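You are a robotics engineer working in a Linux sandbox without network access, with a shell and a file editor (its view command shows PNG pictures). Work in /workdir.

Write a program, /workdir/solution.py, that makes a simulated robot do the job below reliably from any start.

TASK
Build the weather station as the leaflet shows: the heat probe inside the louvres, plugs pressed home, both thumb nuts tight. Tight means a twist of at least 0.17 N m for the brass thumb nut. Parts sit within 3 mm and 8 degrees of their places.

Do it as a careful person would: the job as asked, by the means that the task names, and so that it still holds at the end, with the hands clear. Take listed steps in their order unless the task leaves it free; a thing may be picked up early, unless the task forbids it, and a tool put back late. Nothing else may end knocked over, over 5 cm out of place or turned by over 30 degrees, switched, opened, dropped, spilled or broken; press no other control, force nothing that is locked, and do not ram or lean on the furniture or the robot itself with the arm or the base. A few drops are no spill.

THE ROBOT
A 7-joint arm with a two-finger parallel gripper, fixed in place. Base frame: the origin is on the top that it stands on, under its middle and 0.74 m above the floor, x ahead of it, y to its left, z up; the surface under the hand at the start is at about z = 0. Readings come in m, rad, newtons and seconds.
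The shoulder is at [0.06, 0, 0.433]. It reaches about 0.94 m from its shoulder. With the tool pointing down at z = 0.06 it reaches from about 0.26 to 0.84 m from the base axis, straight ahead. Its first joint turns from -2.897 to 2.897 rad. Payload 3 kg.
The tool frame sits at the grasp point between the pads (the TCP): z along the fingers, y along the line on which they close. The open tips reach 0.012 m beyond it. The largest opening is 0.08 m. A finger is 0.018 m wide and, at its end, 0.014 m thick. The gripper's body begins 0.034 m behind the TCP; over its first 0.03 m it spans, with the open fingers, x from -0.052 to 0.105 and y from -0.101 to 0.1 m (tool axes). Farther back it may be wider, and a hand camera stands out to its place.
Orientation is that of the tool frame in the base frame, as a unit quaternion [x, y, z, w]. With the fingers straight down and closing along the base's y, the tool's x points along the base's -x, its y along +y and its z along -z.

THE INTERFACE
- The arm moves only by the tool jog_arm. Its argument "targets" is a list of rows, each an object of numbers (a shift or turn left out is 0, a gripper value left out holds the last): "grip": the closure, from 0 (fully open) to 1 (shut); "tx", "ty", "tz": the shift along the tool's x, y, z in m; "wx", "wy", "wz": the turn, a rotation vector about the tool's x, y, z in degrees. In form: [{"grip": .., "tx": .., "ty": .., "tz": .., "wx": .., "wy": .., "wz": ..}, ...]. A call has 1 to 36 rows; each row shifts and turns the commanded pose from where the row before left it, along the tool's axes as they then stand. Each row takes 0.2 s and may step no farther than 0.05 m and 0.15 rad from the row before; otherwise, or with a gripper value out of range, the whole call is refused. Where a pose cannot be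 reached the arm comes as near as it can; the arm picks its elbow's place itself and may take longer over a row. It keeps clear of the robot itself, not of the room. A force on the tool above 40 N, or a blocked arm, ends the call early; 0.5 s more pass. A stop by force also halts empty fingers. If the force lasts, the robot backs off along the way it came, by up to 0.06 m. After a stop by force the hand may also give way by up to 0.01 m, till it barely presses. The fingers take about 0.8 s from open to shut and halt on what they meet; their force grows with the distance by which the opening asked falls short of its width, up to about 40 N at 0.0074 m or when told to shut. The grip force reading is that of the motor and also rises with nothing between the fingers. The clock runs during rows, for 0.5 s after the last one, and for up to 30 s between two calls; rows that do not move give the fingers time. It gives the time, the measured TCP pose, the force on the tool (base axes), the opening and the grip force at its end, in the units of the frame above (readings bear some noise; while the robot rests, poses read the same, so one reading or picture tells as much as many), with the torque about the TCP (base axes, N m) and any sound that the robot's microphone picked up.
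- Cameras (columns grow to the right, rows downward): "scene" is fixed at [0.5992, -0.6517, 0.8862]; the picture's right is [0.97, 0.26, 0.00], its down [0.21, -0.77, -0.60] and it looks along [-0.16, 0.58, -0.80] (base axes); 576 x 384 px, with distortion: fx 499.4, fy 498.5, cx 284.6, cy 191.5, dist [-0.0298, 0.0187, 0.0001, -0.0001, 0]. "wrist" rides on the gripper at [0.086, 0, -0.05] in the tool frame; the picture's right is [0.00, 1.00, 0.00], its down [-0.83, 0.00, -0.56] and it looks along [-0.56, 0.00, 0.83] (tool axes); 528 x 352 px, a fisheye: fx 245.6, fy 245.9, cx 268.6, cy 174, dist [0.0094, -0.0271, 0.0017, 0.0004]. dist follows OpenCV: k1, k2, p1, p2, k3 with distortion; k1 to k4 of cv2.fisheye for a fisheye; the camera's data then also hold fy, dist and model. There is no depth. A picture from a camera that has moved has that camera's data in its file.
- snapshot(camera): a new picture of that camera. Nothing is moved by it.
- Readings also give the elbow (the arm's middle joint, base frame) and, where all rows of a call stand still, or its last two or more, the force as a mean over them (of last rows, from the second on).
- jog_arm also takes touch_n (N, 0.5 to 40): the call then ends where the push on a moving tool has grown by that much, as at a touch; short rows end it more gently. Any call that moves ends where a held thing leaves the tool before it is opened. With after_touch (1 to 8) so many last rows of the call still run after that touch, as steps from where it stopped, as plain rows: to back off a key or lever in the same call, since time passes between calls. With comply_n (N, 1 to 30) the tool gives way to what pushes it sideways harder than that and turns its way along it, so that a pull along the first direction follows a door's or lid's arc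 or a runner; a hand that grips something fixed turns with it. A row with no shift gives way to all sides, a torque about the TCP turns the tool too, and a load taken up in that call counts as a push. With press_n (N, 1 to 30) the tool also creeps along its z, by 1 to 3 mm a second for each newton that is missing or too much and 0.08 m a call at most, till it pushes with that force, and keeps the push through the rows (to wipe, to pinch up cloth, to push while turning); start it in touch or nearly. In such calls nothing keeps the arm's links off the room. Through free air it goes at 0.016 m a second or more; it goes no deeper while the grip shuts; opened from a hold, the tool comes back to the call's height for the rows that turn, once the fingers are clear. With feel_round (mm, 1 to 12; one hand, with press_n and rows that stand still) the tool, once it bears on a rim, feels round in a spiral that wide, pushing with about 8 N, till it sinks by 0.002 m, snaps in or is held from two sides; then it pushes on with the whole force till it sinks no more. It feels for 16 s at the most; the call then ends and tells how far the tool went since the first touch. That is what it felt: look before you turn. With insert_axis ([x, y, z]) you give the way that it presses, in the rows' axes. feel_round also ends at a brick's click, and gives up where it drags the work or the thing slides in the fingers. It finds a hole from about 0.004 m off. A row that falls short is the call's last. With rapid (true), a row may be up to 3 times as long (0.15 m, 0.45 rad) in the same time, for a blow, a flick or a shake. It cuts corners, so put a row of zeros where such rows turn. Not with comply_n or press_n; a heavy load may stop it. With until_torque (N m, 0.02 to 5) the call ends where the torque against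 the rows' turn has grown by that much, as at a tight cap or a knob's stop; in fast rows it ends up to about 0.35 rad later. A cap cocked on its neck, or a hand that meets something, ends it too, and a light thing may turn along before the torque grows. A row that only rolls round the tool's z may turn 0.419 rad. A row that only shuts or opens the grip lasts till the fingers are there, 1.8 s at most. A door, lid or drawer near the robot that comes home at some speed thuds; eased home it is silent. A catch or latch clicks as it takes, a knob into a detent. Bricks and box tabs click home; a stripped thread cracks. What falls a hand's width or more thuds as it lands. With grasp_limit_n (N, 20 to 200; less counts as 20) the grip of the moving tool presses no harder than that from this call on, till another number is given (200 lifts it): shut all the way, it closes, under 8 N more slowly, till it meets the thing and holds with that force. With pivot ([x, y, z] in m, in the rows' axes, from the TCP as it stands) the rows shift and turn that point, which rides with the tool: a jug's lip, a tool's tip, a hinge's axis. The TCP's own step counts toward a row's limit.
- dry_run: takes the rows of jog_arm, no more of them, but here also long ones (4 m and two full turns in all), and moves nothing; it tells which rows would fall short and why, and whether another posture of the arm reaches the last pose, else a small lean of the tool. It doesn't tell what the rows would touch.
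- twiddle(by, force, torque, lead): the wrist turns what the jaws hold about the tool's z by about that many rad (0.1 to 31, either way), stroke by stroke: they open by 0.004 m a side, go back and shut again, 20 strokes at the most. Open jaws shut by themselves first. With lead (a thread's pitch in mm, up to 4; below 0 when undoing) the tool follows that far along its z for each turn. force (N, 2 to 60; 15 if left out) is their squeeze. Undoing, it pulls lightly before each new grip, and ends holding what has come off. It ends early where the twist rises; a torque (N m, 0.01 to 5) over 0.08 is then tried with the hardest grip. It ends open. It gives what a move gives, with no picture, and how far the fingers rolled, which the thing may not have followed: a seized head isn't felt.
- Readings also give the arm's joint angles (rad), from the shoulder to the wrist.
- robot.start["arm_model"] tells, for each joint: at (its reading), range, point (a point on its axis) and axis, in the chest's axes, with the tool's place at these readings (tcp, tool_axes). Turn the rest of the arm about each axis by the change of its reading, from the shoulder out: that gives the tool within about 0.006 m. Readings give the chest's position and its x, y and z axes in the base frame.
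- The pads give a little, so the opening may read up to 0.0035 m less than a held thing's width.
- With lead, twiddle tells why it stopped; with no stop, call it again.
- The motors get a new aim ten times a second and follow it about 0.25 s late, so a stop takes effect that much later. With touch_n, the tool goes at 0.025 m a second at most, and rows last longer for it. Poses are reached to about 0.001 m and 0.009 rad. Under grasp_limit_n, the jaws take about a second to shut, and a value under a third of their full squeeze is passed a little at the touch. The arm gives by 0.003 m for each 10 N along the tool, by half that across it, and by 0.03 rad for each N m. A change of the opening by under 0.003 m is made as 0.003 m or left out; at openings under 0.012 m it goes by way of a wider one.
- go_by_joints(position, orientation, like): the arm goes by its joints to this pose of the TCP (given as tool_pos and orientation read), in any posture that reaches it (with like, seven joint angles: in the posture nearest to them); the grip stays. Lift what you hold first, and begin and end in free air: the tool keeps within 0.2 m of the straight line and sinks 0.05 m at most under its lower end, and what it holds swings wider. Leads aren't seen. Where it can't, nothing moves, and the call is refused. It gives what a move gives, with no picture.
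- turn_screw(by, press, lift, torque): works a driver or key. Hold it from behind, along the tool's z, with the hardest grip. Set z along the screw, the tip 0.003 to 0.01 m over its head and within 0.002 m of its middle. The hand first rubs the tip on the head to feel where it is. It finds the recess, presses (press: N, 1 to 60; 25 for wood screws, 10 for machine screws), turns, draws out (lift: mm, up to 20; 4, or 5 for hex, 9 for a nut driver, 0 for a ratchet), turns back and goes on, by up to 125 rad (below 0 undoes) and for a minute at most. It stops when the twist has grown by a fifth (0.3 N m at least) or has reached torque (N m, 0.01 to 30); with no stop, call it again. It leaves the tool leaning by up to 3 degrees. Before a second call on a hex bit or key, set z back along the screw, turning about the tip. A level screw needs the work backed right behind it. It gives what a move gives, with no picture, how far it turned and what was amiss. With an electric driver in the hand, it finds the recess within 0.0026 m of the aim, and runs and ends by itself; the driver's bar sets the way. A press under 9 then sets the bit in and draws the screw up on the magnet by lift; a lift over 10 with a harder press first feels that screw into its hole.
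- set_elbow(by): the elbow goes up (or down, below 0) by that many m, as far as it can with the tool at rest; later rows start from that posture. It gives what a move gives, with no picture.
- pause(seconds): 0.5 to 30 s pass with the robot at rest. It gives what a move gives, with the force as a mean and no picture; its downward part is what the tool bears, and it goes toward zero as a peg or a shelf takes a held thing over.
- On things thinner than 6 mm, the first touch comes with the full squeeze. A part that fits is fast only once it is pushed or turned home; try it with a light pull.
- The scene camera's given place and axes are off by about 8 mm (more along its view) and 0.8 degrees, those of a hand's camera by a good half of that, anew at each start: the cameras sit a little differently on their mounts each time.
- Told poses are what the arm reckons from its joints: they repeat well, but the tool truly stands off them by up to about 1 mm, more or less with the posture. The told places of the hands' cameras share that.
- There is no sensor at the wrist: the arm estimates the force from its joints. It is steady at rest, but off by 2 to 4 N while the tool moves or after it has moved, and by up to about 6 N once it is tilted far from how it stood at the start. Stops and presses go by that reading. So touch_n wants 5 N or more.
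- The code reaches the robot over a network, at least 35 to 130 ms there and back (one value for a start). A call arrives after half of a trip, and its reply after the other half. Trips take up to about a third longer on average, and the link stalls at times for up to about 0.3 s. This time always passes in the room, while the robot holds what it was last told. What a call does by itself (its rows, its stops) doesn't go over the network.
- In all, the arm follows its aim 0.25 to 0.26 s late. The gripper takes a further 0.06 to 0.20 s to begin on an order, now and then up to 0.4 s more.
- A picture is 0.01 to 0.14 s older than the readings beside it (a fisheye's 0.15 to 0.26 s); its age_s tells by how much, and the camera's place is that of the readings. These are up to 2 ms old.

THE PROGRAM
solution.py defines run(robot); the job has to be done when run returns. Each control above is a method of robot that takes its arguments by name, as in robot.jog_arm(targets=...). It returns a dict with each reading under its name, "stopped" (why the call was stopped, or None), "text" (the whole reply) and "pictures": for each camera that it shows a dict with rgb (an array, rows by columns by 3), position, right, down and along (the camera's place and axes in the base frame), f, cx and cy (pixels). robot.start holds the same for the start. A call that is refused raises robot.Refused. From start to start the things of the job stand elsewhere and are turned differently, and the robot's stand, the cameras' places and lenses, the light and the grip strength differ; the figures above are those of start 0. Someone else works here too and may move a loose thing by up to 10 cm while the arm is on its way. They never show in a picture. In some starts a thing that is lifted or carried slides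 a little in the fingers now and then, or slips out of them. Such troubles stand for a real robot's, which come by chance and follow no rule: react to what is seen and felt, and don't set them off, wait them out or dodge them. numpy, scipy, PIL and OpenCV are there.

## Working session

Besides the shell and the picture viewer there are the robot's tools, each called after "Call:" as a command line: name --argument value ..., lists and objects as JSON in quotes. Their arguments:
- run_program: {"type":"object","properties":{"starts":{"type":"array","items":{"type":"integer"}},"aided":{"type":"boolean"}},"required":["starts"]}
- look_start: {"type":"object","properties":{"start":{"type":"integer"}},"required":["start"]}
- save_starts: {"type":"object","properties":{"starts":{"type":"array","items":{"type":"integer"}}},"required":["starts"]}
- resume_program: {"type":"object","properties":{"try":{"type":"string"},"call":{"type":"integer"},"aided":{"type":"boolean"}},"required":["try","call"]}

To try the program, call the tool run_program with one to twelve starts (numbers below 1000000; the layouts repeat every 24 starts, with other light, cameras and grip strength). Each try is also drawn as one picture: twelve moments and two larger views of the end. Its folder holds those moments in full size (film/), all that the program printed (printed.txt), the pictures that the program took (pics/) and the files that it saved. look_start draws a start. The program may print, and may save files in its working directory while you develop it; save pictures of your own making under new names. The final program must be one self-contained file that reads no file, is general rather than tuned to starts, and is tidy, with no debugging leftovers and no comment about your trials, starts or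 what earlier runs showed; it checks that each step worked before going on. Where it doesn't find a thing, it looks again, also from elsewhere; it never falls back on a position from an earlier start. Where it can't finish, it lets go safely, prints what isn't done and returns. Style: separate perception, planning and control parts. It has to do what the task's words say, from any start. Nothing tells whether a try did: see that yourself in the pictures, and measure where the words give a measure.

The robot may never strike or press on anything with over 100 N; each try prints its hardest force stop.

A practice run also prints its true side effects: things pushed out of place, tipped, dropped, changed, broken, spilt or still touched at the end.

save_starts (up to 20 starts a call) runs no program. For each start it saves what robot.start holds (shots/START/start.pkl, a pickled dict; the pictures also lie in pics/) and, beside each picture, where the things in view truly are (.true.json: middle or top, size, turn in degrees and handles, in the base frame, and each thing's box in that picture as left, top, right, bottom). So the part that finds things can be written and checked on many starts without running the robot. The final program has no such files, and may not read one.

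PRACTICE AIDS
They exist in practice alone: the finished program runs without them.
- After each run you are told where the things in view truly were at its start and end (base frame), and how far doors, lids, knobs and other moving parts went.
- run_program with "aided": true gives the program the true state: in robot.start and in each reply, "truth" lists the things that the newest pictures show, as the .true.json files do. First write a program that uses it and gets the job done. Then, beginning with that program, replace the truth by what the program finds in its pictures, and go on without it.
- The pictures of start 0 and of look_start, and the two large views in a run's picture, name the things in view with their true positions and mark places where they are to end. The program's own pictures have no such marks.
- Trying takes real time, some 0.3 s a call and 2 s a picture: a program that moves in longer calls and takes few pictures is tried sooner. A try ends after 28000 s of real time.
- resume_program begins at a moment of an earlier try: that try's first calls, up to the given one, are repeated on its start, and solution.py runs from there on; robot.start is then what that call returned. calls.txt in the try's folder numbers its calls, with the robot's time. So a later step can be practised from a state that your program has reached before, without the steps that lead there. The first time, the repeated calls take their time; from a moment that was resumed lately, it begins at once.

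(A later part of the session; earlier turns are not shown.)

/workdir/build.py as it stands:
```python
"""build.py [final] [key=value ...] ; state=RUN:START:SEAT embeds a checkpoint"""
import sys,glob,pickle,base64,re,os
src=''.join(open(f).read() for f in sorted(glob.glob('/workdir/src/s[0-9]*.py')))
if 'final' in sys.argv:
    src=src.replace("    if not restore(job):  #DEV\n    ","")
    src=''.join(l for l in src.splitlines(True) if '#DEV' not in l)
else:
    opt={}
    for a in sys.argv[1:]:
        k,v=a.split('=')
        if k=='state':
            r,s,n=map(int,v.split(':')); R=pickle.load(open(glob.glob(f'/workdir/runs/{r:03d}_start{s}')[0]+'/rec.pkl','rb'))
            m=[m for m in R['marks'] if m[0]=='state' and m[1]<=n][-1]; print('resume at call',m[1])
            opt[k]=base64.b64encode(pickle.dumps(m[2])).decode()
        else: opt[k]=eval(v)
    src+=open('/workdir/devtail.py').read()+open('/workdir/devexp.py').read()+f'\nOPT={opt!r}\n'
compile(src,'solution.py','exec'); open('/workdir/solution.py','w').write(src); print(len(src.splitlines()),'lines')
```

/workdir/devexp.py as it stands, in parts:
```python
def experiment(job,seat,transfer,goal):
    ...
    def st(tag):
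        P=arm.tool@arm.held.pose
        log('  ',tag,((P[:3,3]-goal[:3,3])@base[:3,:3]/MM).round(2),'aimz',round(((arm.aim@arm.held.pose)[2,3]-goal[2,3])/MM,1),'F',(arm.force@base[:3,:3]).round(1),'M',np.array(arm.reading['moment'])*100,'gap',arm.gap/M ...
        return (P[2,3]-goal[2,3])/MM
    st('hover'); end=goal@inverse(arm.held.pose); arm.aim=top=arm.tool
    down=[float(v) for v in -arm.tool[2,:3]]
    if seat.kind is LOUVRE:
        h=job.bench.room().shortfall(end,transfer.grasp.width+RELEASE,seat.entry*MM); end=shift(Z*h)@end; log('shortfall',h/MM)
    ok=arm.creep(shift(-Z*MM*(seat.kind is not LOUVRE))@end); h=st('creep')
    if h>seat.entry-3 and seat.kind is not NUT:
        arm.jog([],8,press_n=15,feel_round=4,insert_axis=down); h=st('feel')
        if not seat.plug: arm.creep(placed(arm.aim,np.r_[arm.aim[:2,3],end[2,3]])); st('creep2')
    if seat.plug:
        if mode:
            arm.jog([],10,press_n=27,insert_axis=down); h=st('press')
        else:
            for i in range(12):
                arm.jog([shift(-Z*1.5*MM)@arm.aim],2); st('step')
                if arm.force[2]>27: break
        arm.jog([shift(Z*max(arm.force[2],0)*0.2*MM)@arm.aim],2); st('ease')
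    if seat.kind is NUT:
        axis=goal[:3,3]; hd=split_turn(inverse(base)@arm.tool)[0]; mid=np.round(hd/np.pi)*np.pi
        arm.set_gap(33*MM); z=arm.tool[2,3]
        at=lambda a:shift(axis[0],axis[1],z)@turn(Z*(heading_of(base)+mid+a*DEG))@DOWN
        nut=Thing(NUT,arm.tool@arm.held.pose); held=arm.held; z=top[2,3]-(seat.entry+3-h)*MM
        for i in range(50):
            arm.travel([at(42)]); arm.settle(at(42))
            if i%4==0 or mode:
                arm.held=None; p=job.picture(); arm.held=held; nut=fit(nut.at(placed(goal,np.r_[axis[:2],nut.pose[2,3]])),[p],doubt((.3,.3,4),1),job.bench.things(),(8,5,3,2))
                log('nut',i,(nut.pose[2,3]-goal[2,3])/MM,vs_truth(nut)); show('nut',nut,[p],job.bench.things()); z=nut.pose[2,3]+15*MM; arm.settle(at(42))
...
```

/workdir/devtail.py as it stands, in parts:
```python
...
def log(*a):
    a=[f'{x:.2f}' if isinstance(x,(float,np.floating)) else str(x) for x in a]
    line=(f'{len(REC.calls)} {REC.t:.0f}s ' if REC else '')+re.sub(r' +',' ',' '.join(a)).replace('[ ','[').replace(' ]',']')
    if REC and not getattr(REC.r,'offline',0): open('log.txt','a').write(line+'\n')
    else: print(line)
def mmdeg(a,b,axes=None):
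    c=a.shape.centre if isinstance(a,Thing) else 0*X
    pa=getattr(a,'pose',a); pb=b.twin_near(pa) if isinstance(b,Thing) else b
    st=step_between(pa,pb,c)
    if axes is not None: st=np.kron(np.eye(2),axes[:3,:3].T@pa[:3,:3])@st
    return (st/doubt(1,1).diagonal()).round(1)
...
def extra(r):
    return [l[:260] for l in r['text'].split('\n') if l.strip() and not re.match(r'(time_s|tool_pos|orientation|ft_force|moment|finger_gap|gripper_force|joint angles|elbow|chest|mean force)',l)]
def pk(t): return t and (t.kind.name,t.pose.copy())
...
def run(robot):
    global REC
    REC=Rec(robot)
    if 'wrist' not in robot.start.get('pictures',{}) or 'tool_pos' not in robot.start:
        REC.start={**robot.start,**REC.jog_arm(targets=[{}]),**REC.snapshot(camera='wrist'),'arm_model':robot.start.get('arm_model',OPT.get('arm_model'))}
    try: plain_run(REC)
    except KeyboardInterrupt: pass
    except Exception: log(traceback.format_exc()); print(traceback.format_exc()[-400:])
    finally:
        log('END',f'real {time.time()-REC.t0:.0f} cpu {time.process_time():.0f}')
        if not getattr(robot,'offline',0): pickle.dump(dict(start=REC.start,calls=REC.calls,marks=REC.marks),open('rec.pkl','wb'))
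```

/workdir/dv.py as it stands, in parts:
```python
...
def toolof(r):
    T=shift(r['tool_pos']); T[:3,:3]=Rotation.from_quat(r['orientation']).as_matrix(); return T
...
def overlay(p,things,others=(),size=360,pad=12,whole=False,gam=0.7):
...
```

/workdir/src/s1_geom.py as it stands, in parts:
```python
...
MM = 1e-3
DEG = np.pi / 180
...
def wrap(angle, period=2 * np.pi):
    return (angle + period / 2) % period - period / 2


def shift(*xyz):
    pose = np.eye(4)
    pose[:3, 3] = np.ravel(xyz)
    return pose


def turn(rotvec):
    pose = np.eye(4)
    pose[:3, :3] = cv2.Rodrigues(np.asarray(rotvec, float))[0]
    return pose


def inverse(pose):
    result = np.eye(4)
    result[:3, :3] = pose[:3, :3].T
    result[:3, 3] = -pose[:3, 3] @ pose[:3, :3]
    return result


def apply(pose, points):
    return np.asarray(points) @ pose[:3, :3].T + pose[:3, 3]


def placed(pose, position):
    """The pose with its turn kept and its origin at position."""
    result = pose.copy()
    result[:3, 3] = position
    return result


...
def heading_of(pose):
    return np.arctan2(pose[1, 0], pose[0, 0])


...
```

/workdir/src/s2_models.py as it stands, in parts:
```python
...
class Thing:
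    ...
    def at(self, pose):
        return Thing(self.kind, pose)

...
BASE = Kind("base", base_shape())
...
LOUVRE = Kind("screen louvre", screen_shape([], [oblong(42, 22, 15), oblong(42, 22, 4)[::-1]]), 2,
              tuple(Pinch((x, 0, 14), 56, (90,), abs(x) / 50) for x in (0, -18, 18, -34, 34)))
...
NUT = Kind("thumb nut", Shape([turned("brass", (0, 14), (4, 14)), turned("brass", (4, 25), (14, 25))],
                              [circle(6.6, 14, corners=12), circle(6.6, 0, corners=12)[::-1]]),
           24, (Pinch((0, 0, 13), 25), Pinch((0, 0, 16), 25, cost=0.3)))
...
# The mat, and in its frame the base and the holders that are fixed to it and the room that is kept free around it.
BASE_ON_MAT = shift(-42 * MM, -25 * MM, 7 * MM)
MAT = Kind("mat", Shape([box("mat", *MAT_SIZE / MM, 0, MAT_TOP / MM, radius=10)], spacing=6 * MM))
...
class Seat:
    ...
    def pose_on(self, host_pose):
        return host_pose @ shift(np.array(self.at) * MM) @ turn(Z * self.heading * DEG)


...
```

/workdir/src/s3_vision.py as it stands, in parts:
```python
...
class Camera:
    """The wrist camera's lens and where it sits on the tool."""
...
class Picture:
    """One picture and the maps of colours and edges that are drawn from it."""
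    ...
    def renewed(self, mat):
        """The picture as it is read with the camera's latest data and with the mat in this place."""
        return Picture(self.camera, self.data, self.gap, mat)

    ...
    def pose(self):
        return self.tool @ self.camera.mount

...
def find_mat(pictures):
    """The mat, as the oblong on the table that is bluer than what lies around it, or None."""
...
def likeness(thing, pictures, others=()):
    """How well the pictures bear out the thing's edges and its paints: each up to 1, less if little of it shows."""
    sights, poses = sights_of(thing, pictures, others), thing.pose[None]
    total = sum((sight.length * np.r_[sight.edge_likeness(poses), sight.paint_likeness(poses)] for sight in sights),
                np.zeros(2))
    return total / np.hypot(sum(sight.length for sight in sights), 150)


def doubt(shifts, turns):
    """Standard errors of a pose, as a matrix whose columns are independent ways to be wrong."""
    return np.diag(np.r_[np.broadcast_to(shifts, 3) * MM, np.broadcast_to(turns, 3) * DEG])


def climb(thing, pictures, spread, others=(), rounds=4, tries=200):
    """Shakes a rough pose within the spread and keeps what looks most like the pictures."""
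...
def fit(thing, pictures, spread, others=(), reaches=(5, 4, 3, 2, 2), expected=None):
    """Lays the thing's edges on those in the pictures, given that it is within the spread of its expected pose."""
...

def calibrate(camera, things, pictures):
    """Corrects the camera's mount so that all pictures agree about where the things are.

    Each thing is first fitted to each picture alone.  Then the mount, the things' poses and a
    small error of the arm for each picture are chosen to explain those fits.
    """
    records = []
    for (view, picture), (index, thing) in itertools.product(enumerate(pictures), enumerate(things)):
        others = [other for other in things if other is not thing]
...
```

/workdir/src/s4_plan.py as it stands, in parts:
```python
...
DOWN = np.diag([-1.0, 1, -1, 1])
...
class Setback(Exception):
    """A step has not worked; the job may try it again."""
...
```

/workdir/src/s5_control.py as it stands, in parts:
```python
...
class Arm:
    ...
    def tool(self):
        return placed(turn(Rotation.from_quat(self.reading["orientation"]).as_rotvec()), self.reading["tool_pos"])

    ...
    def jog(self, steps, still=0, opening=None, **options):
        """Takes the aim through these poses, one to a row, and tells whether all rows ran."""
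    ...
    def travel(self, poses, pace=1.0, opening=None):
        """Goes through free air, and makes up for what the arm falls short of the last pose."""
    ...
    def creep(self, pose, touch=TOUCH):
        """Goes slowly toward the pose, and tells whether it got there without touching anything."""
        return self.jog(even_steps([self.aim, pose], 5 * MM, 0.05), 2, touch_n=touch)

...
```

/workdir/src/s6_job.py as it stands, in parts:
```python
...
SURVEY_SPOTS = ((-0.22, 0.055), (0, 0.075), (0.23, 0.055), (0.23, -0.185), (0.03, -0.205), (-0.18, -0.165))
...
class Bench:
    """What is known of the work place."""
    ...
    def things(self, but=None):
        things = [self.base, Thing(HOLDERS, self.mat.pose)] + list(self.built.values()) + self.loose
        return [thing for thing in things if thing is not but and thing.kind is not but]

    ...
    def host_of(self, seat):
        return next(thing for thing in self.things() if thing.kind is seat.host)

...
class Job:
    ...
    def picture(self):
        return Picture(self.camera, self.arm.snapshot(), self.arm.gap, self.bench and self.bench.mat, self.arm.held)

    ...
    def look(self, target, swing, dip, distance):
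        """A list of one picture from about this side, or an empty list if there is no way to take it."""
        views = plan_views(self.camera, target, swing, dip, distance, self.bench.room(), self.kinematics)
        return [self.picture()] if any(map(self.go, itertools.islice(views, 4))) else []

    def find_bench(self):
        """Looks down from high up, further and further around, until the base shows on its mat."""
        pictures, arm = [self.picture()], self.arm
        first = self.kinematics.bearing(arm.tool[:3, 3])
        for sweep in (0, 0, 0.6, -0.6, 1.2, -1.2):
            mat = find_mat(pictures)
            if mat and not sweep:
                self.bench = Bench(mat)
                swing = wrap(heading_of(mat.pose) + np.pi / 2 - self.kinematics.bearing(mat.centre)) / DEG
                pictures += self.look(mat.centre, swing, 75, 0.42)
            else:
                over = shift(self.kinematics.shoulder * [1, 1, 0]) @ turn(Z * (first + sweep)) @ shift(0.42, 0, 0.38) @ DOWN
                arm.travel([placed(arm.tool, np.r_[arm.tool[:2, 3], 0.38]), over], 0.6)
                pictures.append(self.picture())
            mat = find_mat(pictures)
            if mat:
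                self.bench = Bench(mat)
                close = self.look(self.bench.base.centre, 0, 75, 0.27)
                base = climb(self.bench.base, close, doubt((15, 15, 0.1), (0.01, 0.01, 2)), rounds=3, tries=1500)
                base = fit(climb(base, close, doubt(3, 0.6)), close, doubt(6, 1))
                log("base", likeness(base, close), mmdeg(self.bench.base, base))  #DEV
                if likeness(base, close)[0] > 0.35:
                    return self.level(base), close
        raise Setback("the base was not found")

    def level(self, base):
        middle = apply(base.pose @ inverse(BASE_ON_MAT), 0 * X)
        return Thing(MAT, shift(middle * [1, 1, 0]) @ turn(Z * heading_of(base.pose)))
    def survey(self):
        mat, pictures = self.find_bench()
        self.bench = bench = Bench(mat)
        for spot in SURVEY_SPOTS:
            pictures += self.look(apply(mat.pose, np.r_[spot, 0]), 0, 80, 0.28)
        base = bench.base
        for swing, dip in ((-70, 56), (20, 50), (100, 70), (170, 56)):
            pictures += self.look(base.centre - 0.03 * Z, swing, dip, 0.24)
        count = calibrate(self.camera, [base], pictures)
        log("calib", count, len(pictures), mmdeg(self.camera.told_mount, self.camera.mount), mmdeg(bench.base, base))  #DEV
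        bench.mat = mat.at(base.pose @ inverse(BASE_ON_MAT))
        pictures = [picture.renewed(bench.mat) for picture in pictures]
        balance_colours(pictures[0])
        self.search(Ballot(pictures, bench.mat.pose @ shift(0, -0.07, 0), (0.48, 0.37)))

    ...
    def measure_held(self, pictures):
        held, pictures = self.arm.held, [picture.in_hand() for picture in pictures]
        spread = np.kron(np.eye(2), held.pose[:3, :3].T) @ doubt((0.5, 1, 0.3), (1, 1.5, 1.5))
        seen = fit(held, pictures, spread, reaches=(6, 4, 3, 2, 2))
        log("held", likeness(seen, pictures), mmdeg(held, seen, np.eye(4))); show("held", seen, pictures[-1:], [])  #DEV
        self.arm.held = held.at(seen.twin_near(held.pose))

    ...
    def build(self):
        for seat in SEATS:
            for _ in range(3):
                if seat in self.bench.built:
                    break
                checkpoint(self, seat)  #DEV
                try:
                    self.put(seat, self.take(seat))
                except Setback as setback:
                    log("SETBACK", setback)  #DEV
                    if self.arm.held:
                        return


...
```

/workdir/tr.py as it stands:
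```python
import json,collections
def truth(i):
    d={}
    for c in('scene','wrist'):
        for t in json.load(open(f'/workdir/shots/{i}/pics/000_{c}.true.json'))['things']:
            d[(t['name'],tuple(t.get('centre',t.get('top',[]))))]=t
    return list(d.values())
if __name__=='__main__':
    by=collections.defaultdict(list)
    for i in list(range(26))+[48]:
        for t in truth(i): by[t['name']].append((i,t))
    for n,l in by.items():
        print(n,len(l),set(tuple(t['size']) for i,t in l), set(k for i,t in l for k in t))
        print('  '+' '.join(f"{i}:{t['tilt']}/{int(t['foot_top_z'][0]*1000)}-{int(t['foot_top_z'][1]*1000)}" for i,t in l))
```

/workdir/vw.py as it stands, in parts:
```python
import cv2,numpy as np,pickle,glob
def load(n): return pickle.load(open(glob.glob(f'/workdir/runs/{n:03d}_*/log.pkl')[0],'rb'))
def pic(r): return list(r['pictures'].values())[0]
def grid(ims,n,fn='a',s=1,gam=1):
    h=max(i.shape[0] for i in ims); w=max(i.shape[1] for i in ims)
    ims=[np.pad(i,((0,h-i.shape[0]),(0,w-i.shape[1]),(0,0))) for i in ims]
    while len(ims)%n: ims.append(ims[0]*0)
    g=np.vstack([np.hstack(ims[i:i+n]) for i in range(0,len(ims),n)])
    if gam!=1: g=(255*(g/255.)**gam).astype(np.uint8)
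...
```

Call:
run_program --starts '[0,1,2,3]' --aided true

```text
start 0: the program ran to its end; ended at 165 s after 96 calls; force stops 0; side effects: none; picture: runs/011_start0/film.png
truly, at the start (base frame, m): purple cell pack middle [0.447, -0.251, 0.015], turned -91.0 degrees; screen louvre middle [0.189, -0.062, 0.008], turned 20.0 degrees; screen louvre middle [0.281, 0.144, 0.014], turned -45.0 degrees; screen louvre middle [0.348, 0.211, 0.014], turned -45.0 degrees; screen louvre middle [0.31, 0.015, 0.014], turned 45.0 degrees; screen louvre middle [0.408, 0.112, 0.014], turned 45.0 degrees; screen roof middle [0.516, 0.064, 0.021], turned -45.0 degrees; cup wheel middle [0.761, -0.154, 0.022], turned 89.0 degrees; wind vane middle [0.671, -0.045, 0.022], turned -52.0 degrees; heat probe middle [0.509, -0.233, 0.039], turned -45.0 degrees; smoke sniffer middle [0.384, -0.12, 0.019], turned -145.0 degrees; logger board middle [0.576, -0.222, 0.016], turned 155.0 degrees; radio module middle [0.622, -0.191, 0.014], turned -77.0 degrees; brass thumb nut middle [0.259, -0.17, 0.007], turned -48.0 degrees; brass thumb nut middle [0.349, -0.086, 0.013], turned 126.0 degrees; cross arm middle [0.615, -0.035, 0.037], turned -45.0 degrees
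truly, at the end (base frame, m): purple cell pack middle [0.446, -0.251, 0.015], turned -92.0 degrees; screen louvre middle [0.189, -0.062, 0.008], turned 20.0 degrees; screen louvre middle [0.281, 0.144, 0.014], turned -45.0 degrees; screen louvre middle [0.348, 0.211, 0.014], turned -45.0 degrees; screen louvre middle [0.31, 0.015, 0.014], turned 45.0 degrees; screen louvre middle [0.408, 0.112, 0.014], turned 45.0 degrees; screen roof middle [0.516, 0.064, 0.021], turned -45.0 degrees; cup wheel middle [0.761, -0.154, 0.022], turned 89.0 degrees; wind vane middle [0.671, -0.045, 0.022], turned -52.0 degrees; heat probe middle [0.438, -0.034, 0.049], turned 19.0 degrees; smoke sniffer middle [0.407, -0.064, 0.03], turned 164.0 degrees; logger board middle [0.577, -0.222, 0.016], turned 155.0 degrees; radio module middle [0.622, -0.191, 0.014], turned -77.0 degrees; brass thumb nut middle [0.259, -0.17, 0.007], turned -48.0 degrees; brass thumb nut middle [0.349, -0.086, 0.013], turned 126.0 degrees; cross arm middle [0.615, -0.035, 0.037], turned -45.0 degrees
0.1 -0.3 1. 0.8 1.1 -0.] T d=[0.3 0.2 -1.] yaw 1.0 tilt 0.2/0 foot 15.5/17
61 114s ===== 1 heat probe real 263 cpu 85
61 114s plan 268 cost 2.09 w 14 open 26 head 90 pitch 40 at [0. 0. 35.]
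65 127s AB 0.94 [-0.2 0.9 -1.2 3. -1.8 0.] T d=[1.6 0.9 -1.8] yaw 4.5 tilt 3.7/0 foot 5.7/7
70 133s C 0.94 [-0.1 -0.8 0.5 -2. 0.5 0.] T d=[0.9 0.4 -1.3] yaw 0.9 tilt 1.9/0 foot 6.2/7
74 137s shut 13.10 [-0.58 0.37 -2.03]
75 139s lifted 13.10 [-1.05 1.83 -1.3] None
76 139s held [0.51 0.7] [0.5 0.7 0.2 0.6 2.1 0.5]
80 145s host [0.66 0.02] [-0. 0.3 0.3 0. 0.1 0.]
80 145s held [0.71 0.76] [0.1 0. -0.1 -0.4 0. -0.3]
82 148s host [0.65 0.] [0. 0.3 0.4 0. 0.1 0.]
82 148s held [0.73 0.78] [0.2 -0. -0.1 0.1 -0. 0.1]
85 152s  hover [-0.31 -0.1 12.46] aimz 13.00 F [1.7 -0.7 -1.] M [0. -5. -2.] gap 13.10 ["joints allow a turn about the tool's z of: [3.316, -3.665]"]
86 153s  creep [-0.26 -0.57 0.55] aimz 0.60 F [-0. -3.1 5.5] M [5. 3. 7.] gap 13.10 ["joints allow a turn about the tool's z of: [3.316, -3.665]", "stopped in row 5: the force on the tool changed by as much as was asked; the commanded pose now lies on the row's line, as far along as the tool got"]
87 154s  step [-0.08 -0.56 0.26] aimz -0.90 F [0.5 -2.1 4.6] M [3. 7. 7.] gap 13.10 ["joints allow a turn about the tool's z of: [3.316, -3.665]"]
88 155s  step [-0.1 -0.51 0.07] aimz -2.40 F [-0.3 -3.1 9.] M [3. 12. 7.] gap 13.10 ["joints allow a turn about the tool's z of: [3.316, -3.665]"]
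89 156s  step [0.17 -0.6 0.07] aimz -3.90 F [-1.1 -4.1 13.] M [5. 9. 6.] gap 13.10 ["joints allow a turn about the tool's z of: [3.316, -3.665]"]
90 158s  step [0.19 -0.51 -0.03] aimz -5.40 F [-1.8 -5. 16.5] M [3. 13. 6.] gap 13.10 ["joints allow a turn about the tool's z of: [3.316, -3.665]"]
91 159s  ~ ['heard: snap']
91 159s  step [-0.03 -0.72 -0.43] aimz -6.90 F [-2.6 -5.9 21.4] M [11. 18. -6.] gap 13.10 ["joints allow a turn about the tool's z of: [3.316, -3.665]", 'heard: snap']
92 160s  step [-0.02 -0.56 -0.43] aimz -8.40 F [-3.6 -7.4 27.5] M [11. 16. -4.] gap 13.10 ["joints allow a turn about the tool's z of: [3.316, -3.665]"]
93 161s  ease [-0.02 -0.51 -0.44] aimz -2.90 F [-0.4 -3.4 9.6] M [10. 11. -5.] gap 13.10 ["joints allow a turn about the tool's z of: [3.316, -3.665]"]
94 162s released ["joints allow a turn about the tool's z of: [3.316, -3.665]"]
96 165s after [0.7 0.51] [-0.1 0.1 0.2 -1.1 1.8 0.] T d=[-0.3 0.7 -1.1] yaw -4.0 tilt 0.2/0 foot 16.4/17
96 165s ===== 2 logger board real 367 cpu 94
96 165s END real 367 cpu 94

start 1: the program ran to its end; ended at 181 s after 98 calls; force stops 0; side effects: none; picture: runs/011_start1/film.png
truly, at the start (base frame, m): purple cell pack middle [0.703, 0.146, 0.016], turned 60.0 degrees; screen louvre middle [0.197, 0.205, 0.014], turned 0.0 degrees; screen louvre middle [0.197, 0.3, 0.014], turned 0.0 degrees; screen louvre middle [0.151, 0.476, 0.009], turned -161.0 degrees; screen louvre middle [0.31, 0.136, 0.011], turned 72.0 degrees; screen louvre middle [0.309, 0.368, 0.014], turned 90.0 degrees; screen roof middle [0.42, 0.41, 0.021], turned 0.0 degrees; cup wheel middle [0.747, 0.388, 0.022], turned 146.0 degrees; wind vane middle [0.657, 0.374, 0.022], turned 90.0 degrees;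 heat probe middle [0.625, 0.195, 0.039], turned 0.0 degrees; smoke sniffer middle [0.582, 0.117, 0.013], turned 105.0 degrees; logger board middle [0.63, 0.275, 0.019], turned 0.0 degrees; radio module middle [0.622, 0.327, 0.014], turned 76.0 degrees; brass thumb nut middle [0.492, 0.142, 0.008], turned 46.0 degrees; brass thumb nut middle [0.444, 0.056, 0.007], turned 156.0 degrees; cross arm middle [0.56, 0.41, 0.037], turned 0.0 degrees
truly, at the end (base frame, m): purple cell pack middle [0.703, 0.145, 0.016], turned 61.0 degrees; screen louvre middle [0.197, 0.205, 0.014], turned 0.0 degrees; screen louvre middle [0.197, 0.3, 0.014], turned 0.0 degrees; screen louvre middle [0.151, 0.476, 0.009], turned -161.0 degrees; screen louvre middle [0.31, 0.136, 0.011], turned 72.0 degrees; screen louvre middle [0.309, 0.368, 0.014], turned 90.0 degrees; screen roof middle [0.42, 0.41, 0.021], turned 0.0 degrees; cup wheel middle [0.747, 0.388, 0.022], turned 146.0 degrees; wind vane middle [0.657, 0.375, 0.022], turned 90.0 degrees; heat probe middle [0.433, 0.285, 0.049], turned 53.0 degrees; smoke sniffer middle [0.433, 0.242, 0.03], turned 136.0 degrees; logger board middle [0.63, 0.275, 0.019], turned 0.0 degrees; radio module middle [0.622, 0.327, 0.014], turned 76.0 degrees; brass thumb nut middle [0.492, 0.142, 0.008], turned 46.0 degrees; brass thumb nut middle [0.444, 0.056, 0.007], turned 156.0 degrees; cross arm middle [0.56, 0.41, 0.037], turned 0.0 degrees
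.3 -1. -0.7 -0.4 -0.] T d=[0.1 -1.4 -2.6] yaw 7.2 tilt 0.7/0 foot 4.9/7
72 141s C 1.02 [-0.2 0.1 0.4 0.4 0.5 -0.] T d=[-0.1 -1.3 -2.2] yaw -7.2 tilt 0.4/0 foot 5.3/7
76 145s shut 13.20 [2.37 -1.04 1.19]
77 147s lifted 13.20 [1.27 -1.53 0.35] None
78 147s held [0.56 0.56] [-0.6 -1. -0.3 0.5 -0.3 0.4]
82 154s host [0.64 -0.06] [0. 0.4 0.5 -0.1 -0.1 0.]
82 154s held [0.78 0.56] [0. -0.1 -0.1 0. 0.8 0.]
84 157s host [0.63 -0.07] [0.1 0.3 0.5 -0.1 -0.1 0.]
84 157s held [0.83 0.62] [-0. -0. -0.1 -0.2 0.1 -0.2]
87 160s  hover [0.19 0.54 12.84] aimz 13.00 F [3.3 1.6 1.3] M [0. 24. -36.] gap 13.20 ["joints allow a turn about the tool's z of: [3.316, -3.491]"]
88 161s  creep [0.61 0.52 7.94] aimz 7.90 F [2.2 1.4 1.9] M [-3. 24. -28.] gap 13.20 ["joints allow a turn about the tool's z of: [3.316, -3.491]", "stopped in row 3: the force on the tool changed by as much as was asked; the commanded pose now lies on the row's line, as far along as the tool got"]
89 169s  ~ ['heard: snap']
89 169s  feel [1.43 0.38 -1.66] aimz -1.70 F [3.1 0.9 8.7] M [-8. 2. -40.] gap 13.20 ["joints allow a turn about the tool's z of: [3.316, -3.491]", 'the tool went since the first touch: [0.0006, 0.0001, -0.0009]', 'heard: snap', 'stopped in row 8: it sank and bears again, or is held from two sides; the commanded pose is now the measured one']
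90 170s  step [1.43 0.38 -1.56] aimz -3.20 F [0.8 -0.4 8.7] M [-9. 6. -42.] gap 13.20 ["joints allow a turn about the tool's z of: [3.316, -3.491]"]
91 172s  step [1.43 0.38 -1.56] aimz -4.70 F [-0.9 -2. 14.9] M [-11. 8. -39.] gap 13.20 ["joints allow a turn about the tool's z of: [3.316, -3.491]"]
92 173s  step [1.33 0.48 -1.56] aimz -6.20 F [-1.8 -3. 18.5] M [-10. 13. -42.] gap 13.20 ["joints allow a turn about the tool's z of: [3.316, -3.491]"]
93 174s  step [1.38 0.43 -1.56] aimz -7.70 F [-3.5 -4.7 25.1] M [-11. 18. -41.] gap 13.20 ["joints allow a turn about the tool's z of: [3.316, -3.491]"]
94 175s  step [1.41 0.53 -1.56] aimz -9.20 F [-4.4 -5.6 28.4] M [-10. 17. -39.] gap 13.20 ["joints allow a turn about the tool's z of: [3.316, -3.491]"]
95 176s  ease [1.33 0.58 -1.56] aimz -3.50 F [-0.1 -1.2 11.9] M [-7. 13. -42.] gap 13.20 ["joints allow a turn about the tool's z of: [3.316, -3.491]"]
96 178s released ["joints allow a turn about the tool's z of: [3.316, -3.491]"]
98 180s after [0.68 0.4] [0.8 0.3 -1.7 -0.6 -0.2 0.] T d=[-0.4 -1.5 -1.2] yaw 7.0 tilt 0.2/0 foot 16.3/17
98 180s ===== 2 logger board real 396 cpu 97
98 180s END real 396 cpu 97

start 2: the program ran to its end; ended at 42 s after 19 calls; force stops 0; side effects: none; picture: runs/011_start2/film.png
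truly, at the start (base frame, m): purple cell pack middle [0.6, 0.078, 0.011], turned -73.0 degrees; screen louvre middle [0.197, 0.205, 0.014], turned 0.0 degrees; screen louvre middle [0.197, 0.3, 0.014], turned 0.0 degrees; screen louvre middle [0.197, 0.395, 0.014], turned 0.0 degrees; screen louvre middle [0.309, 0.23, 0.014], turned 90.0 degrees; screen louvre middle [0.299, 0.392, 0.014], turned -99.0 degrees; screen roof middle [0.42, 0.41, 0.021], turned 0.0 degrees; cup wheel middle [0.732, 0.386, 0.022], turned 37.0 degrees; wind vane middle [0.622, 0.354, 0.022], turned 114.0 degrees; heat probe middle [0.625, 0.195, 0.039], turned 0.0 degrees; smoke sniffer middle [0.547, 0.087, 0.013], turned -6.0 degrees; logger board middle [0.63, 0.275, 0.019], turned 0.0 degrees; radio module middle [0.68, 0.239, 0.014], turned -148.0 degrees; brass thumb nut middle [0.391, 0.075, 0.007], turned 59.0 degrees; brass thumb nut middle [0.443, 0.195, 0.013], turned 30.0 degrees; cross arm middle [0.56, 0.41, 0.037], turned 0.0 degrees
truly, at the end (base frame, m): purple cell pack middle [0.6, 0.078, 0.011], turned -73.0 degrees; screen louvre middle [0.197, 0.205, 0.014], turned 0.0 degrees; screen louvre middle [0.197, 0.3, 0.014], turned 0.0 degrees; screen louvre middle [0.197, 0.395, 0.014], turned 0.0 degrees; screen louvre middle [0.309, 0.23, 0.014], turned 90.0 degrees; screen louvre middle [0.299, 0.392, 0.014], turned -99.0 degrees; screen roof middle [0.42, 0.41, 0.021], turned 0.0 degrees; cup wheel middle [0.732, 0.386, 0.022], turned 37.0 degrees; wind vane middle [0.622, 0.354, 0.022], turned 114.0 degrees; heat probe middle [0.625, 0.195, 0.039], turned 0.0 degrees; smoke sniffer middle [0.547, 0.087, 0.013], turned -6.0 degrees; logger board middle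 [0.63, 0.275, 0.019], turned 0.0 degrees; radio module middle [0.68, 0.239, 0.014], turned -148.0 degrees; brass thumb nut middle [0.391, 0.075, 0.007], turned 59.0 degrees; brass thumb nut middle [0.443, 0.195, 0.013], turned 30.0 degrees; cross arm middle [0.56, 0.41, 0.037], turned 0.0 degrees
5 8s base [0.16 -0.55] [-33.3 13.3 -3.3 -1.1 0.2 4.3]
9 14s base [0.22 -0.52] [-28.9 2.3 -2.9 0.6 0.7 4.7]
13 22s base [0.2 -0.52] [-28. 1.3 -6.4 -0.5 0.6 4.7]
16 31s base [0. 0.] [0. 0. 0. 0. 0. 0.]
18 37s base [0. 0.] [0. 0. 0. 0. 0. 0.]
19 42s Traceback (most recent call last):
 File "solution.py", line 1746, in run
 try: plain_run(REC)
 ~~~~~~~~~^^^^^
 File "solution.py", line 1680, in run
 job.survey()
 ~~~~~~~~~~^^
 File "solution.py", line 1534, in survey
 mat, pictures = self.find_bench()
 ~~~~~~~~~~~~~~~^^
 File "solution.py", line 1516, in find_bench
 arm.travel([placed(arm.tool, np.r_[arm.tool[:2, 3], 0.38]), over], 0.6)
 ~~~~~~~~~~^^^^^^^^^^^^^^^^^^^^^^^^^^^^^^^^^^^^^^^^^^^^^^^^^^^^^^^^^^^^^
 File "solution.py", line 1425, in travel
 raise Setback("the arm fell short")
<run_path>.Setback: the arm fell short

ey
    mat, pictures = self.find_bench()
                    ~~~~~~~~~~~~~~~^^
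  File "solution.py", line 1516, in find_bench
    arm.travel([placed(arm.tool, np.r_[arm.tool[:2, 3], 0.38]), over], 0.6)
    ~~~~~~~~~~^^^^^^^^^^^^^^^^^^^^^^^^^^^^^^^^^^^^^^^^^^^^^^^^^^^^^^^^^^^^^
  File "solution.py", line 1425, in travel
    raise Setback("the arm fell short")
<run_path>.Setback: the arm fell short

19 42s END real 45 cpu 4

start 3: the program ran to its end; ended at 186 s after 98 calls; force stops 0; side effects: none; picture: runs/011_start3/film.png
truly, at the start (base frame, m): purple cell pack middle [0.678, 0.16, 0.017], turned 145.0 degrees; screen louvre middle [0.34, 0.162, 0.011], turned 86.0 degrees; screen louvre middle [0.147, 0.3, 0.014], turned 0.0 degrees; screen louvre middle [0.172, 0.413, 0.014], turned -70.0 degrees; screen louvre middle [0.367, 0.028, 0.008], turned -95.0 degrees; screen louvre middle [0.259, 0.368, 0.014], turned 90.0 degrees; screen roof middle [0.37, 0.41, 0.021], turned 0.0 degrees; cup wheel middle [0.718, 0.487, 0.017], turned 59.0 degrees; wind vane middle [0.619, 0.435, 0.022], turned -45.0 degrees; heat probe middle [0.575, 0.195, 0.039], turned 0.0 degrees; smoke sniffer middle [0.508, 0.101, 0.013], turned -133.0 degrees; logger board middle [0.562, 0.242, 0.016], turned 17.0 degrees; radio module middle [0.621, 0.25, 0.014], turned 84.0 degrees; brass thumb nut middle [0.442, 0.085, 0.007], turned 108.0 degrees; brass thumb nut middle [0.747, 0.196, 0.013], turned 11.0 degrees; cross arm middle [0.51, 0.41, 0.037], turned 0.0 degrees
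truly, at the end (base frame, m): purple cell pack middle [0.678, 0.16, 0.017], turned 145.0 degrees; screen louvre middle [0.34, 0.162, 0.011], turned 86.0 degrees; screen louvre middle [0.147, 0.3, 0.014], turned 0.0 degrees; screen louvre middle [0.172, 0.413, 0.014], turned -70.0 degrees; screen louvre middle [0.367, 0.028, 0.008], turned -95.0 degrees; screen louvre middle [0.259, 0.368, 0.014], turned 90.0 degrees; screen roof middle [0.37, 0.41, 0.021], turned 0.0 degrees; cup wheel middle [0.719, 0.49, 0.016], turned 58.0 degrees; wind vane middle [0.62, 0.435, 0.022], turned -45.0 degrees; heat probe middle [0.383, 0.285, 0.049], turned 129.0 degrees; smoke sniffer middle [0.383, 0.242, 0.03], turned -154.0 degrees; logger board middle [0.562, 0.242, 0.016], turned 17.0 degrees; radio module middle [0.621, 0.25, 0.014], turned 84.0 degrees; brass thumb nut middle [0.442, 0.085, 0.007], turned 108.0 degrees; brass thumb nut middle [0.747, 0.196, 0.013], turned 11.0 degrees; cross arm middle [0.51, 0.41, 0.037], turned 0.0 degrees
 7.0/7
75 150s shut 13.00 [4.23 -1. 0.86]
76 152s lifted 13.00 [3.96 -1.74 -1.26] None
77 152s held [0.53 0.65] [0.2 0.4 0. 0.5 -0.2 0.4]
81 161s host [0.59 0.08] [-0.3 0.5 0.6 -0.1 -0.1 0.]
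81 161s held [0.66 0.62] [0.3 0.1 -0.1 -0.1 0.3 -0.]
83 164s host [0.59 0.08] [-0.3 0.5 0.6 -0.2 -0.1 0.]
83 164s held [0.66 0.65] [0.3 -0. 0. 0.1 0.6 0.1]
86 168s  hover [0.16 -0.05 12.6] aimz 13.00 F [2. -0.7 -0.4] M [1. 21. -8.] gap 12.80 ["joints allow a turn about the tool's z of: [3.316, -3.665]"]
87 169s  creep [0.17 0.31 9.72] aimz 9.70 F [1.6 -0.7 -1.8] M [-18. 33. -7.] gap 12.80 ["joints allow a turn about the tool's z of: [3.316, -3.665]", "stopped in row 3: the force on the tool changed by as much as was asked; the commanded pose now lies on the row's line, as far along as the tool got"]
88 172s  ~ ['heard: snap']
88 172s  feel [-1.06 -0.61 0.15] aimz 0.20 F [1.3 -0.2 5.2] M [-30. 19. -1.] gap 13.00 ["joints allow a turn about the tool's z of: [3.316, -3.665]", 'the tool went since the first touch: [-0.0008, -0.0004, -0.0078]', 'heard: snap', 'stopped in row 8: it sank and bears again, or is held from two sides; the commanded pose is now the measured one']
89 173s  step [-1.06 -0.51 0.25] aimz -1.30 F [0.3 -0.5 6.2] M [-33. 23. -1.] gap 13.00 ["joints allow a turn about the tool's z of: [3.316, -3.665]"]
90 175s  step [-1.06 -0.51 0.15] aimz -2.80 F [-0.5 -1.5 9.5] M [-34. 23. -1.] gap 13.00 ["joints allow a turn about the tool's z of: [3.316, -3.665]"]
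91 176s  step [-1.09 -0.54 0.15] aimz -4.30 F [-2.1 -3.2 16.4] M [-35. 27. -1.] gap 13.00 ["joints allow a turn about the tool's z of: [3.316, -3.665]"]
92 177s  step [-0.99 -0.44 0.15] aimz -5.80 F [-2.8 -4.1 19.9] M [-37. 29. -2.] gap 13.00 ["joints allow a turn about the tool's z of: [3.316, -3.665]"]
93 178s  step [-1.03 -0.5 0.16] aimz -7.30 F [-4.3 -5.8 26.5] M [-41. 33. -3.] gap 13.00 ["joints allow a turn about the tool's z of: [3.316, -3.665]"]
94 180s  step [-1.05 -0.62 0.17] aimz -8.80 F [-4.9 -6.6 29.8] M [-44. 32. -1.] gap 13.00 ["joints allow a turn about the tool's z of: [3.316, -3.665]"]
95 181s  ease [-1.01 -0.45 0.06] aimz -2.90 F [-1.2 -2.2 12.6] M [-40. 25. -3.] gap 13.00 ["joints allow a turn about the tool's z of: [3.316, -3.665]"]
96 182s released ["joints allow a turn about the tool's z of: [3.316, -3.665]"]
98 185s after [0.69 0.54] [-0.5 -0.2 -0.9 2.1 3.2 -0.] T d=[1.3 0.4 -0.6] yaw 5.9 tilt 0.0/0 foot 16.9/17
98 185s ===== 2 logger board real 402 cpu 95
98 185s END real 402 cpu 95
```

```bash
cd /workdir && sed -i "s/not getattr(REC.r,'offline',0)/getattr(REC.r,'offline',0) is not True/; s/if not getattr(robot,'offline',0)/if getattr(robot,'offline',0) is not True/; s/|chest|mean force)/|chest|mean force|joints allow)/; s/return \[l\[:260\] for l/return [l.split('; the commanded')[0][:160] for l/" devtail.py && head -50 runs/011_start1/printed.txt | cut -c1-150 | sed 's/\["joints.*//' && cat > t2.py <<'E'
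from dv import *
import json
def jp(run,n):
    d=json.load(open(f'runs/{run}/pics/{n:03d}_wrist.json')); d['rgb']=cv2.imread(f'runs/{run}/pics/{n:03d}_wrist.png')[:,:,::-1].copy(); return d
fs=sorted(int(f.split('/')[-1][:3]) for f in glob.glob('runs/011_start2/pics/*wrist.png')); print(fs)
D=[jp('011_start2',n) for n in fs]; print(D[0].keys()); st=pickle.load(open('runs/010_start2/start.pkl','rb'))
cam=Camera(D[0],toolof(st)); P=[Picture(cam,d,.08) for d in D[1:]]
m=find_mat(P[:2]); print(m.pose[:2,3],heading_of(m.pose)/DEG)
grid([overlay(p,[m],size=1,whole=True) for p in P[:4]],2)
E
python t2.py
```

```text
5 7s base [0.56 -0.02] [-9. 5.6 -8.5 0.3 0.6 -0.3]
25 38s calib 8 11 [-1.4 5.2 -8.5 0.1 -0.3 -0.3] [4.4 -1.5 0.2 -0. 0.2 0.3]
25 38s find screen roof 1.07 T d=[-0.4 -1.2 -1.3] yaw 0.1 tilt 0.6/0 foot 4.8/6
25 38s find screen louvre 1.08 T d=[-0.1 -1.3 1.4] yaw -0.1 tilt 0.1/0 foot 7.8/6
25 38s find screen louvre 1.06 T d=[-0.3 -1.9 0.4] yaw 0.0 tilt 1.0/0 foot 6.2/6
25 38s find screen louvre 1.05 T d=[-0.2 -1.6 0.5] yaw 0.1 tilt 0.6/0 foot 6.5/6
25 38s find screen louvre 0.89 T d=[-0.9 -0.8 1.] yaw -0.1 tilt 2.9/5 foot 2.2/-1
25 38s find screen louvre 0.61 T d=[-0.4 -0.9 -0.1] yaw -0.6 tilt 1.5/4 foot 1.0/-1
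25 38s find cell pack 1.02 T d=[-0.3 -1.6 -0.8] yaw -0.5 tilt 13.5/14 foot -0.1/0
25 38s find logger board 0.86 T d=[-0.6 -1.7 -0.3] yaw 0.1 tilt 0.5/0 foot 6.8/7
25 38s find solar panel 0.87 
25 38s find heat probe 0.80 T d=[-0.3 -1.7 -1.6] yaw 7.0 tilt 0.1/0 foot 5.9/7
25 38s find wind vane 0.85 T d=[-0.6 -1.5 -1.1] yaw -0.4 tilt 0.1/0 foot 4.8/6
25 38s find thumb nut 1.14 T d=[-0.6 -1.7 -0.2] yaw 1.7 tilt 9.8/8 foot -0.3/-1
25 38s find thumb nut 1.16 T d=[-0.7 -1.4 -1.5] yaw -4.0 tilt 0.5/0 foot -1.5/0
25 38s find cross arm 0.44 T d=[279.3 -159.8 -13.9] yaw -88.9 tilt 37.6/0 foot -2.2/7
25 38s find cup wheel 0.86 T d=[13.1 -1.8 0.2] yaw -0.7 tilt 1.4/0 foot 5.8/6
25 38s find stub aerial 0.76 
25 38s find smoke sniffer 0.75 T d=[0.2 -1.1 -1.5] yaw -1.8 tilt 0.0/0 foot -2.0/0
25 38s find radio module 0.75 T d=[-0.2 -1.8 -1.8] yaw -0.8 tilt 0.4/0 foot 4.2/6
25 38s ===== 0 smoke sniffer real 158 cpu 76
25 38s plan 657 cost 0.84 w 19 open 31 head 90 pitch -10 at [0. 0. 17.]
29 76s AB 0.57 [-0.1 0.1 0.7 1.2 -0.6 0.] T d=[0.2 -1. -0.8] yaw 7.2 tilt 1.3/0 foot -1.3/0
34 82s C 0.65 [0. -0.3 0.3 -1.6 0.3 0.] T d=[-0. -1.3 -0.5] yaw -3.5 tilt 0.5/0 foot -1.0/0
38 86s shut 18.00 [0.14 -0.05 -0.43]
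39 88s lifted 18.00 [0.09 -0.12 -1.09] None
40 88s held [0.5 0.22] [-0.5 -1.2 -0. -0.6 -0.6 0.1]
44 94s host [0.67 -0.04] [0.3 -0. 0.4 -0.1 -0.1 0.]
44 94s held [0.58 0.42] [-0. -0.2 0.1 0.1 -0.5 -0.]
46 97s host [0.65 -0.06] [0.3 -0. 0.3 -0.1 -0.1 0.]
46 97s held [0.59 0.5] [-0.2 0. 0.2 0.1 0.7 -0.]
49 100s  hover [0.11 0.4 13.41] aimz 13.00 F [0.7 -0.7 0.1] M [5. 18. 6.] gap 18.00 
50 101s  creep [1.09 0.26 5.82] aimz 5.80 F [0.9 0.6 -1.8] M [14. 9. 6.] gap 18.00 
51 102s  step [1.19 0.57 4.22] aimz 4.30 F [0.8 0.4 -1.4] M [12. 9. 5.] gap 18.00 
52 104s  step [1.09 0.57 3.32] aimz 2.80 F [0.8 1.1 -1.2] M [4. 8. 17.] gap 18.00 
53 105s  step [1.2 0.47 1.32] aimz 1.30 F [-0. 0.9 -1.] M [-7. 3. 8.] gap 18.00 
54 106s  step [1.4 0.47 1.02] aimz -0.20 F [-0.5 0.7 1.8] M [-7. 10. 10.] gap 18.00 
55 107s  step [1.7 0.77 0.72] aimz -1.70 F [-2.1 0.2 7.2] M [-7. 13. 12.] gap 18.00 
56 108s  step [1.63 0.8 0.63] aimz -3.20 F [-1.5 1.2 9.3] M [-4. 10. 11.] gap 18.00 
57 109s  step [1.78 0.79 0.53] aimz -4.70 F [-2.1 0.9 12.1] M [-6. 9. 11.] gap 18.00 
58 110s  ~ ['heard: snap']
58 110s  step [1.56 0.67 0.23] aimz -6.20 F [-3.5 0.5 16.8] M [1. 11. 14.] gap 18.00 
59 112s  step [1.66 0.67 0.23] aimz -7.70 F [-6. -1.8 21.5] M [0. 11. 15.] gap 18.00 
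60 113s  step [1.66 0.67 0.23] aimz -9.20 F [-6.7 -2.2 24.2] M [0. 16. 16.] gap 18.00 
61 114s  step [1.63 0.7 0.13] aimz -10.70 F [-8.2 -3. 29.6] M [5. 18. 16.] gap 18.00 
62 115s  ease [1.66 0.67 0.13] aimz -4.80 F [-1.8 1. 12.4] M [2. 12. 14.] gap 18.00 
63 117s released 
65 120s after [0.63 0.68] [0.3 -1.1 1.4 1.7 -0.1 0.] T d=[-0.4 -1.5 -1.1] yaw -1.0 tilt 0.2/0 foot 15.4/17
65 120s ===== 1 heat probe real 278 cpu 83
65 120s plan 187 cost 2.20 w 14 open 26 head 90 pitch 40 at [0. 0. 35.]
[0, 1, 3, 6, 8, 11, 13, 16, 20, 23]
dict_keys(['position', 'right', 'down', 'along', 'f', 'cx', 'cy', 'fy', 'dist', 'model', 'age_s', 'rgb'])
[0.576 0.296] 0.0
```

View /workdir/v/a.png

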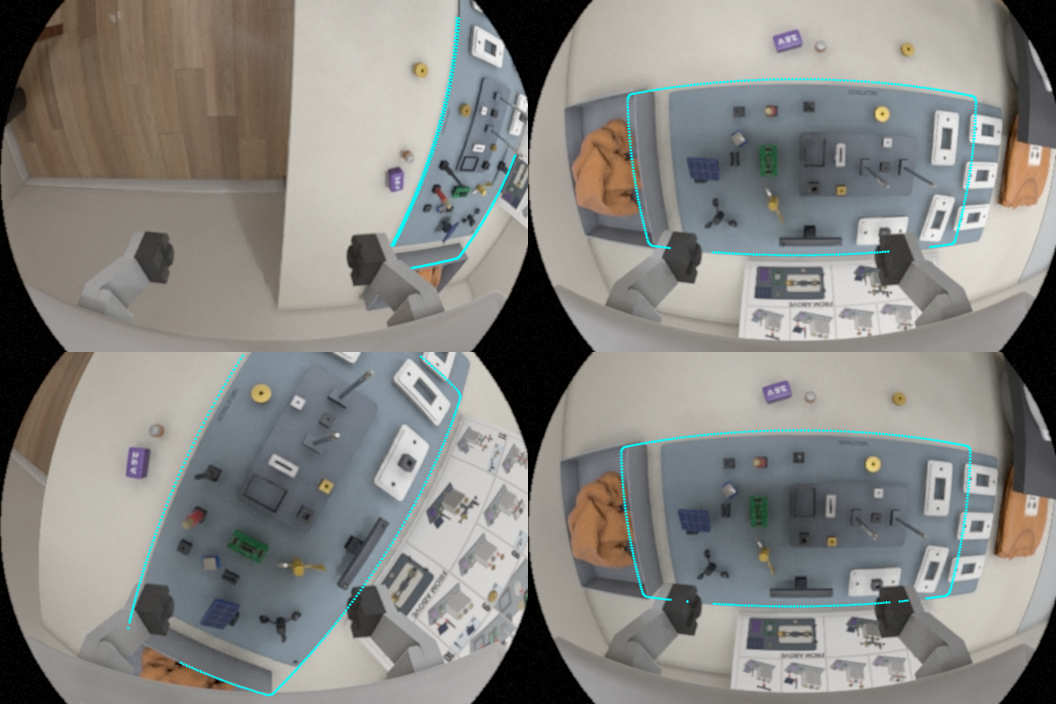

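```bash
cd /workdir
python - <<'E'
p='/workdir/src/s3_vision.py'; s=open(p).read()
s=s.replace('''def calibrate(camera''','''def find_base(mat, pictures):
    """The base, or None.  The mat's ends are often unclear, so it is looked for all along the mat."""
    bases = [climb(Thing(BASE, mat.pose @ shift(X * along) @ BASE_ON_MAT), pictures, doubt((16, 14, 3), (0.01, 0.01, 2)),
                   rounds=3, tries=1500) for along in np.arange(-0.16, 0.17, 0.04)]
    base = max(bases, key=lambda base: likeness(base, pictures)[0])
    base = fit(climb(base, pictures, doubt(3, 0.6)), pictures, doubt(6, 1))
    return base if likeness(base, pictures)[0] > 0.35 else None


def calibrate(camera''')
open(p,'w').write(s)
p='/workdir/src/s2_models.py'; s=open(p).read()
s=s.replace("-25 * MM, 7 * MM)","-25 * MM, 8 * MM)"); open(p,'w').write(s)
p='/workdir/src/s6_job.py'; s=open(p).read()
a=s.index("    def find_bench"); b=s.index("        base = bench.base\n")
s=s[:a]+'''    def find_bench(self):
        """Looks down from high up, first at what seems to be the mat and then further around, until the base shows."""
        arm, kinematics, pictures = self.arm, self.kinematics, [self.picture()]
        for bearing in (None, None, None, 0, 0.7, None, 0, -0.7, None):
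            mat = find_mat(pictures)
            if mat and bearing is None:
                self.bench = Bench(mat)
                swing = wrap(heading_of(mat.pose) + np.pi / 2 - kinematics.bearing(mat.centre)) / DEG
                pictures += self.look(mat.centre, swing, 75, 0.42)
            elif bearing is not None:
                over = shift(kinematics.shoulder * [1, 1, 0]) @ turn(Z * bearing) @ shift(0.42, 0, 0.38) @ DOWN
                arm.travel([placed(arm.tool, np.r_[arm.tool[:2, 3], 0.38]), over], 0.6)
                pictures.append(self.picture())
            mat = find_mat(pictures)
            base = mat and find_base(mat, [pictures[-1].renewed(mat)])
            log("base", base and likeness(base, [pictures[-1].renewed(mat)]), base and mmdeg(Bench(mat).base, base))  #DEV
            if base:
                middle = apply(base.pose @ inverse(BASE_ON_MAT), 0 * X)
                return Bench(mat.at(shift(middle * [1, 1, 0]) @ turn(Z * heading_of(base.pose))))
        raise Setback("the base was not found")

    def survey(self):
        self.bench = bench = self.find_bench()
        mat, pictures = bench.mat, self.look(bench.base.centre, 0, 75, 0.27)
        for spot in SURVEY_SPOTS:
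            pictures += self.look(apply(mat.pose, np.r_[spot, 0]), 0, 80, 0.28)
'''+s[b:]
s=s.replace('''                    if self.arm.held:
                        return
''','''                    if self.arm.held:
                        return
''')
open(p,'w').write(s)
p='/workdir/devexp.py'; s=open(p).read()
s=s.replace('''    ok=arm.creep(shift(-Z*MM*(seat.kind is not LOUVRE))@end); h=st('creep')
''','''    for up in (1.8,0.8):
        arm.jog([placed(arm.aim,np.r_[(arm.aim+end-arm.tool)[:2,3],(goal@inverse(arm.held.pose))[2,3]+(seat.entry+up)*MM])],1); st('near')
    ok=arm.creep(placed(arm.aim,np.r_[arm.aim[:2,3],end[2,3]-MM*(seat.kind is not LOUVRE)]),10 if seat.kind is not NUT else 6); h=st('creep')
''')
s=s.replace('''st('ease')
''','''st('ease')
        p=job.picture(); hs=fit(job.bench.host_of(seat),[p],doubt(1.5,0.3 if seat.host is BASE else 2),job.bench.things(seat.host)); job.measure_held([p]); log('BIAS',((arm.tool@arm.held.pose)[:3,3]-seat.pose_on(hs.pose)[:3,3])@base[:3,:3]/MM)
''')
open(p,'w').write(s)
E
cat >> t2.py <<'E'
for p in P[1:5]:
    p=p.renewed(m); t0=time.time(); b=find_base(m,[p]); print(b and (b.pose[:3,3],likeness(b,[p])),time.time()-t0)
E
python t2.py | tail -4; python build.py
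```

```text
(array([0.44 , 0.279, 0.004]), array([ 0.522, -0.266])) 1.937727689743042
(array([0.43 , 0.277, 0.002]), array([ 0.534, -0.339])) 1.8245186805725098
(array([0.439, 0.278, 0.003]), array([ 0.494, -0.22 ])) 1.9354848861694336
(array([0.43 , 0.277, 0.002]), array([ 0.555, -0.34 ])) 1.800072193145752
1797 lines
```

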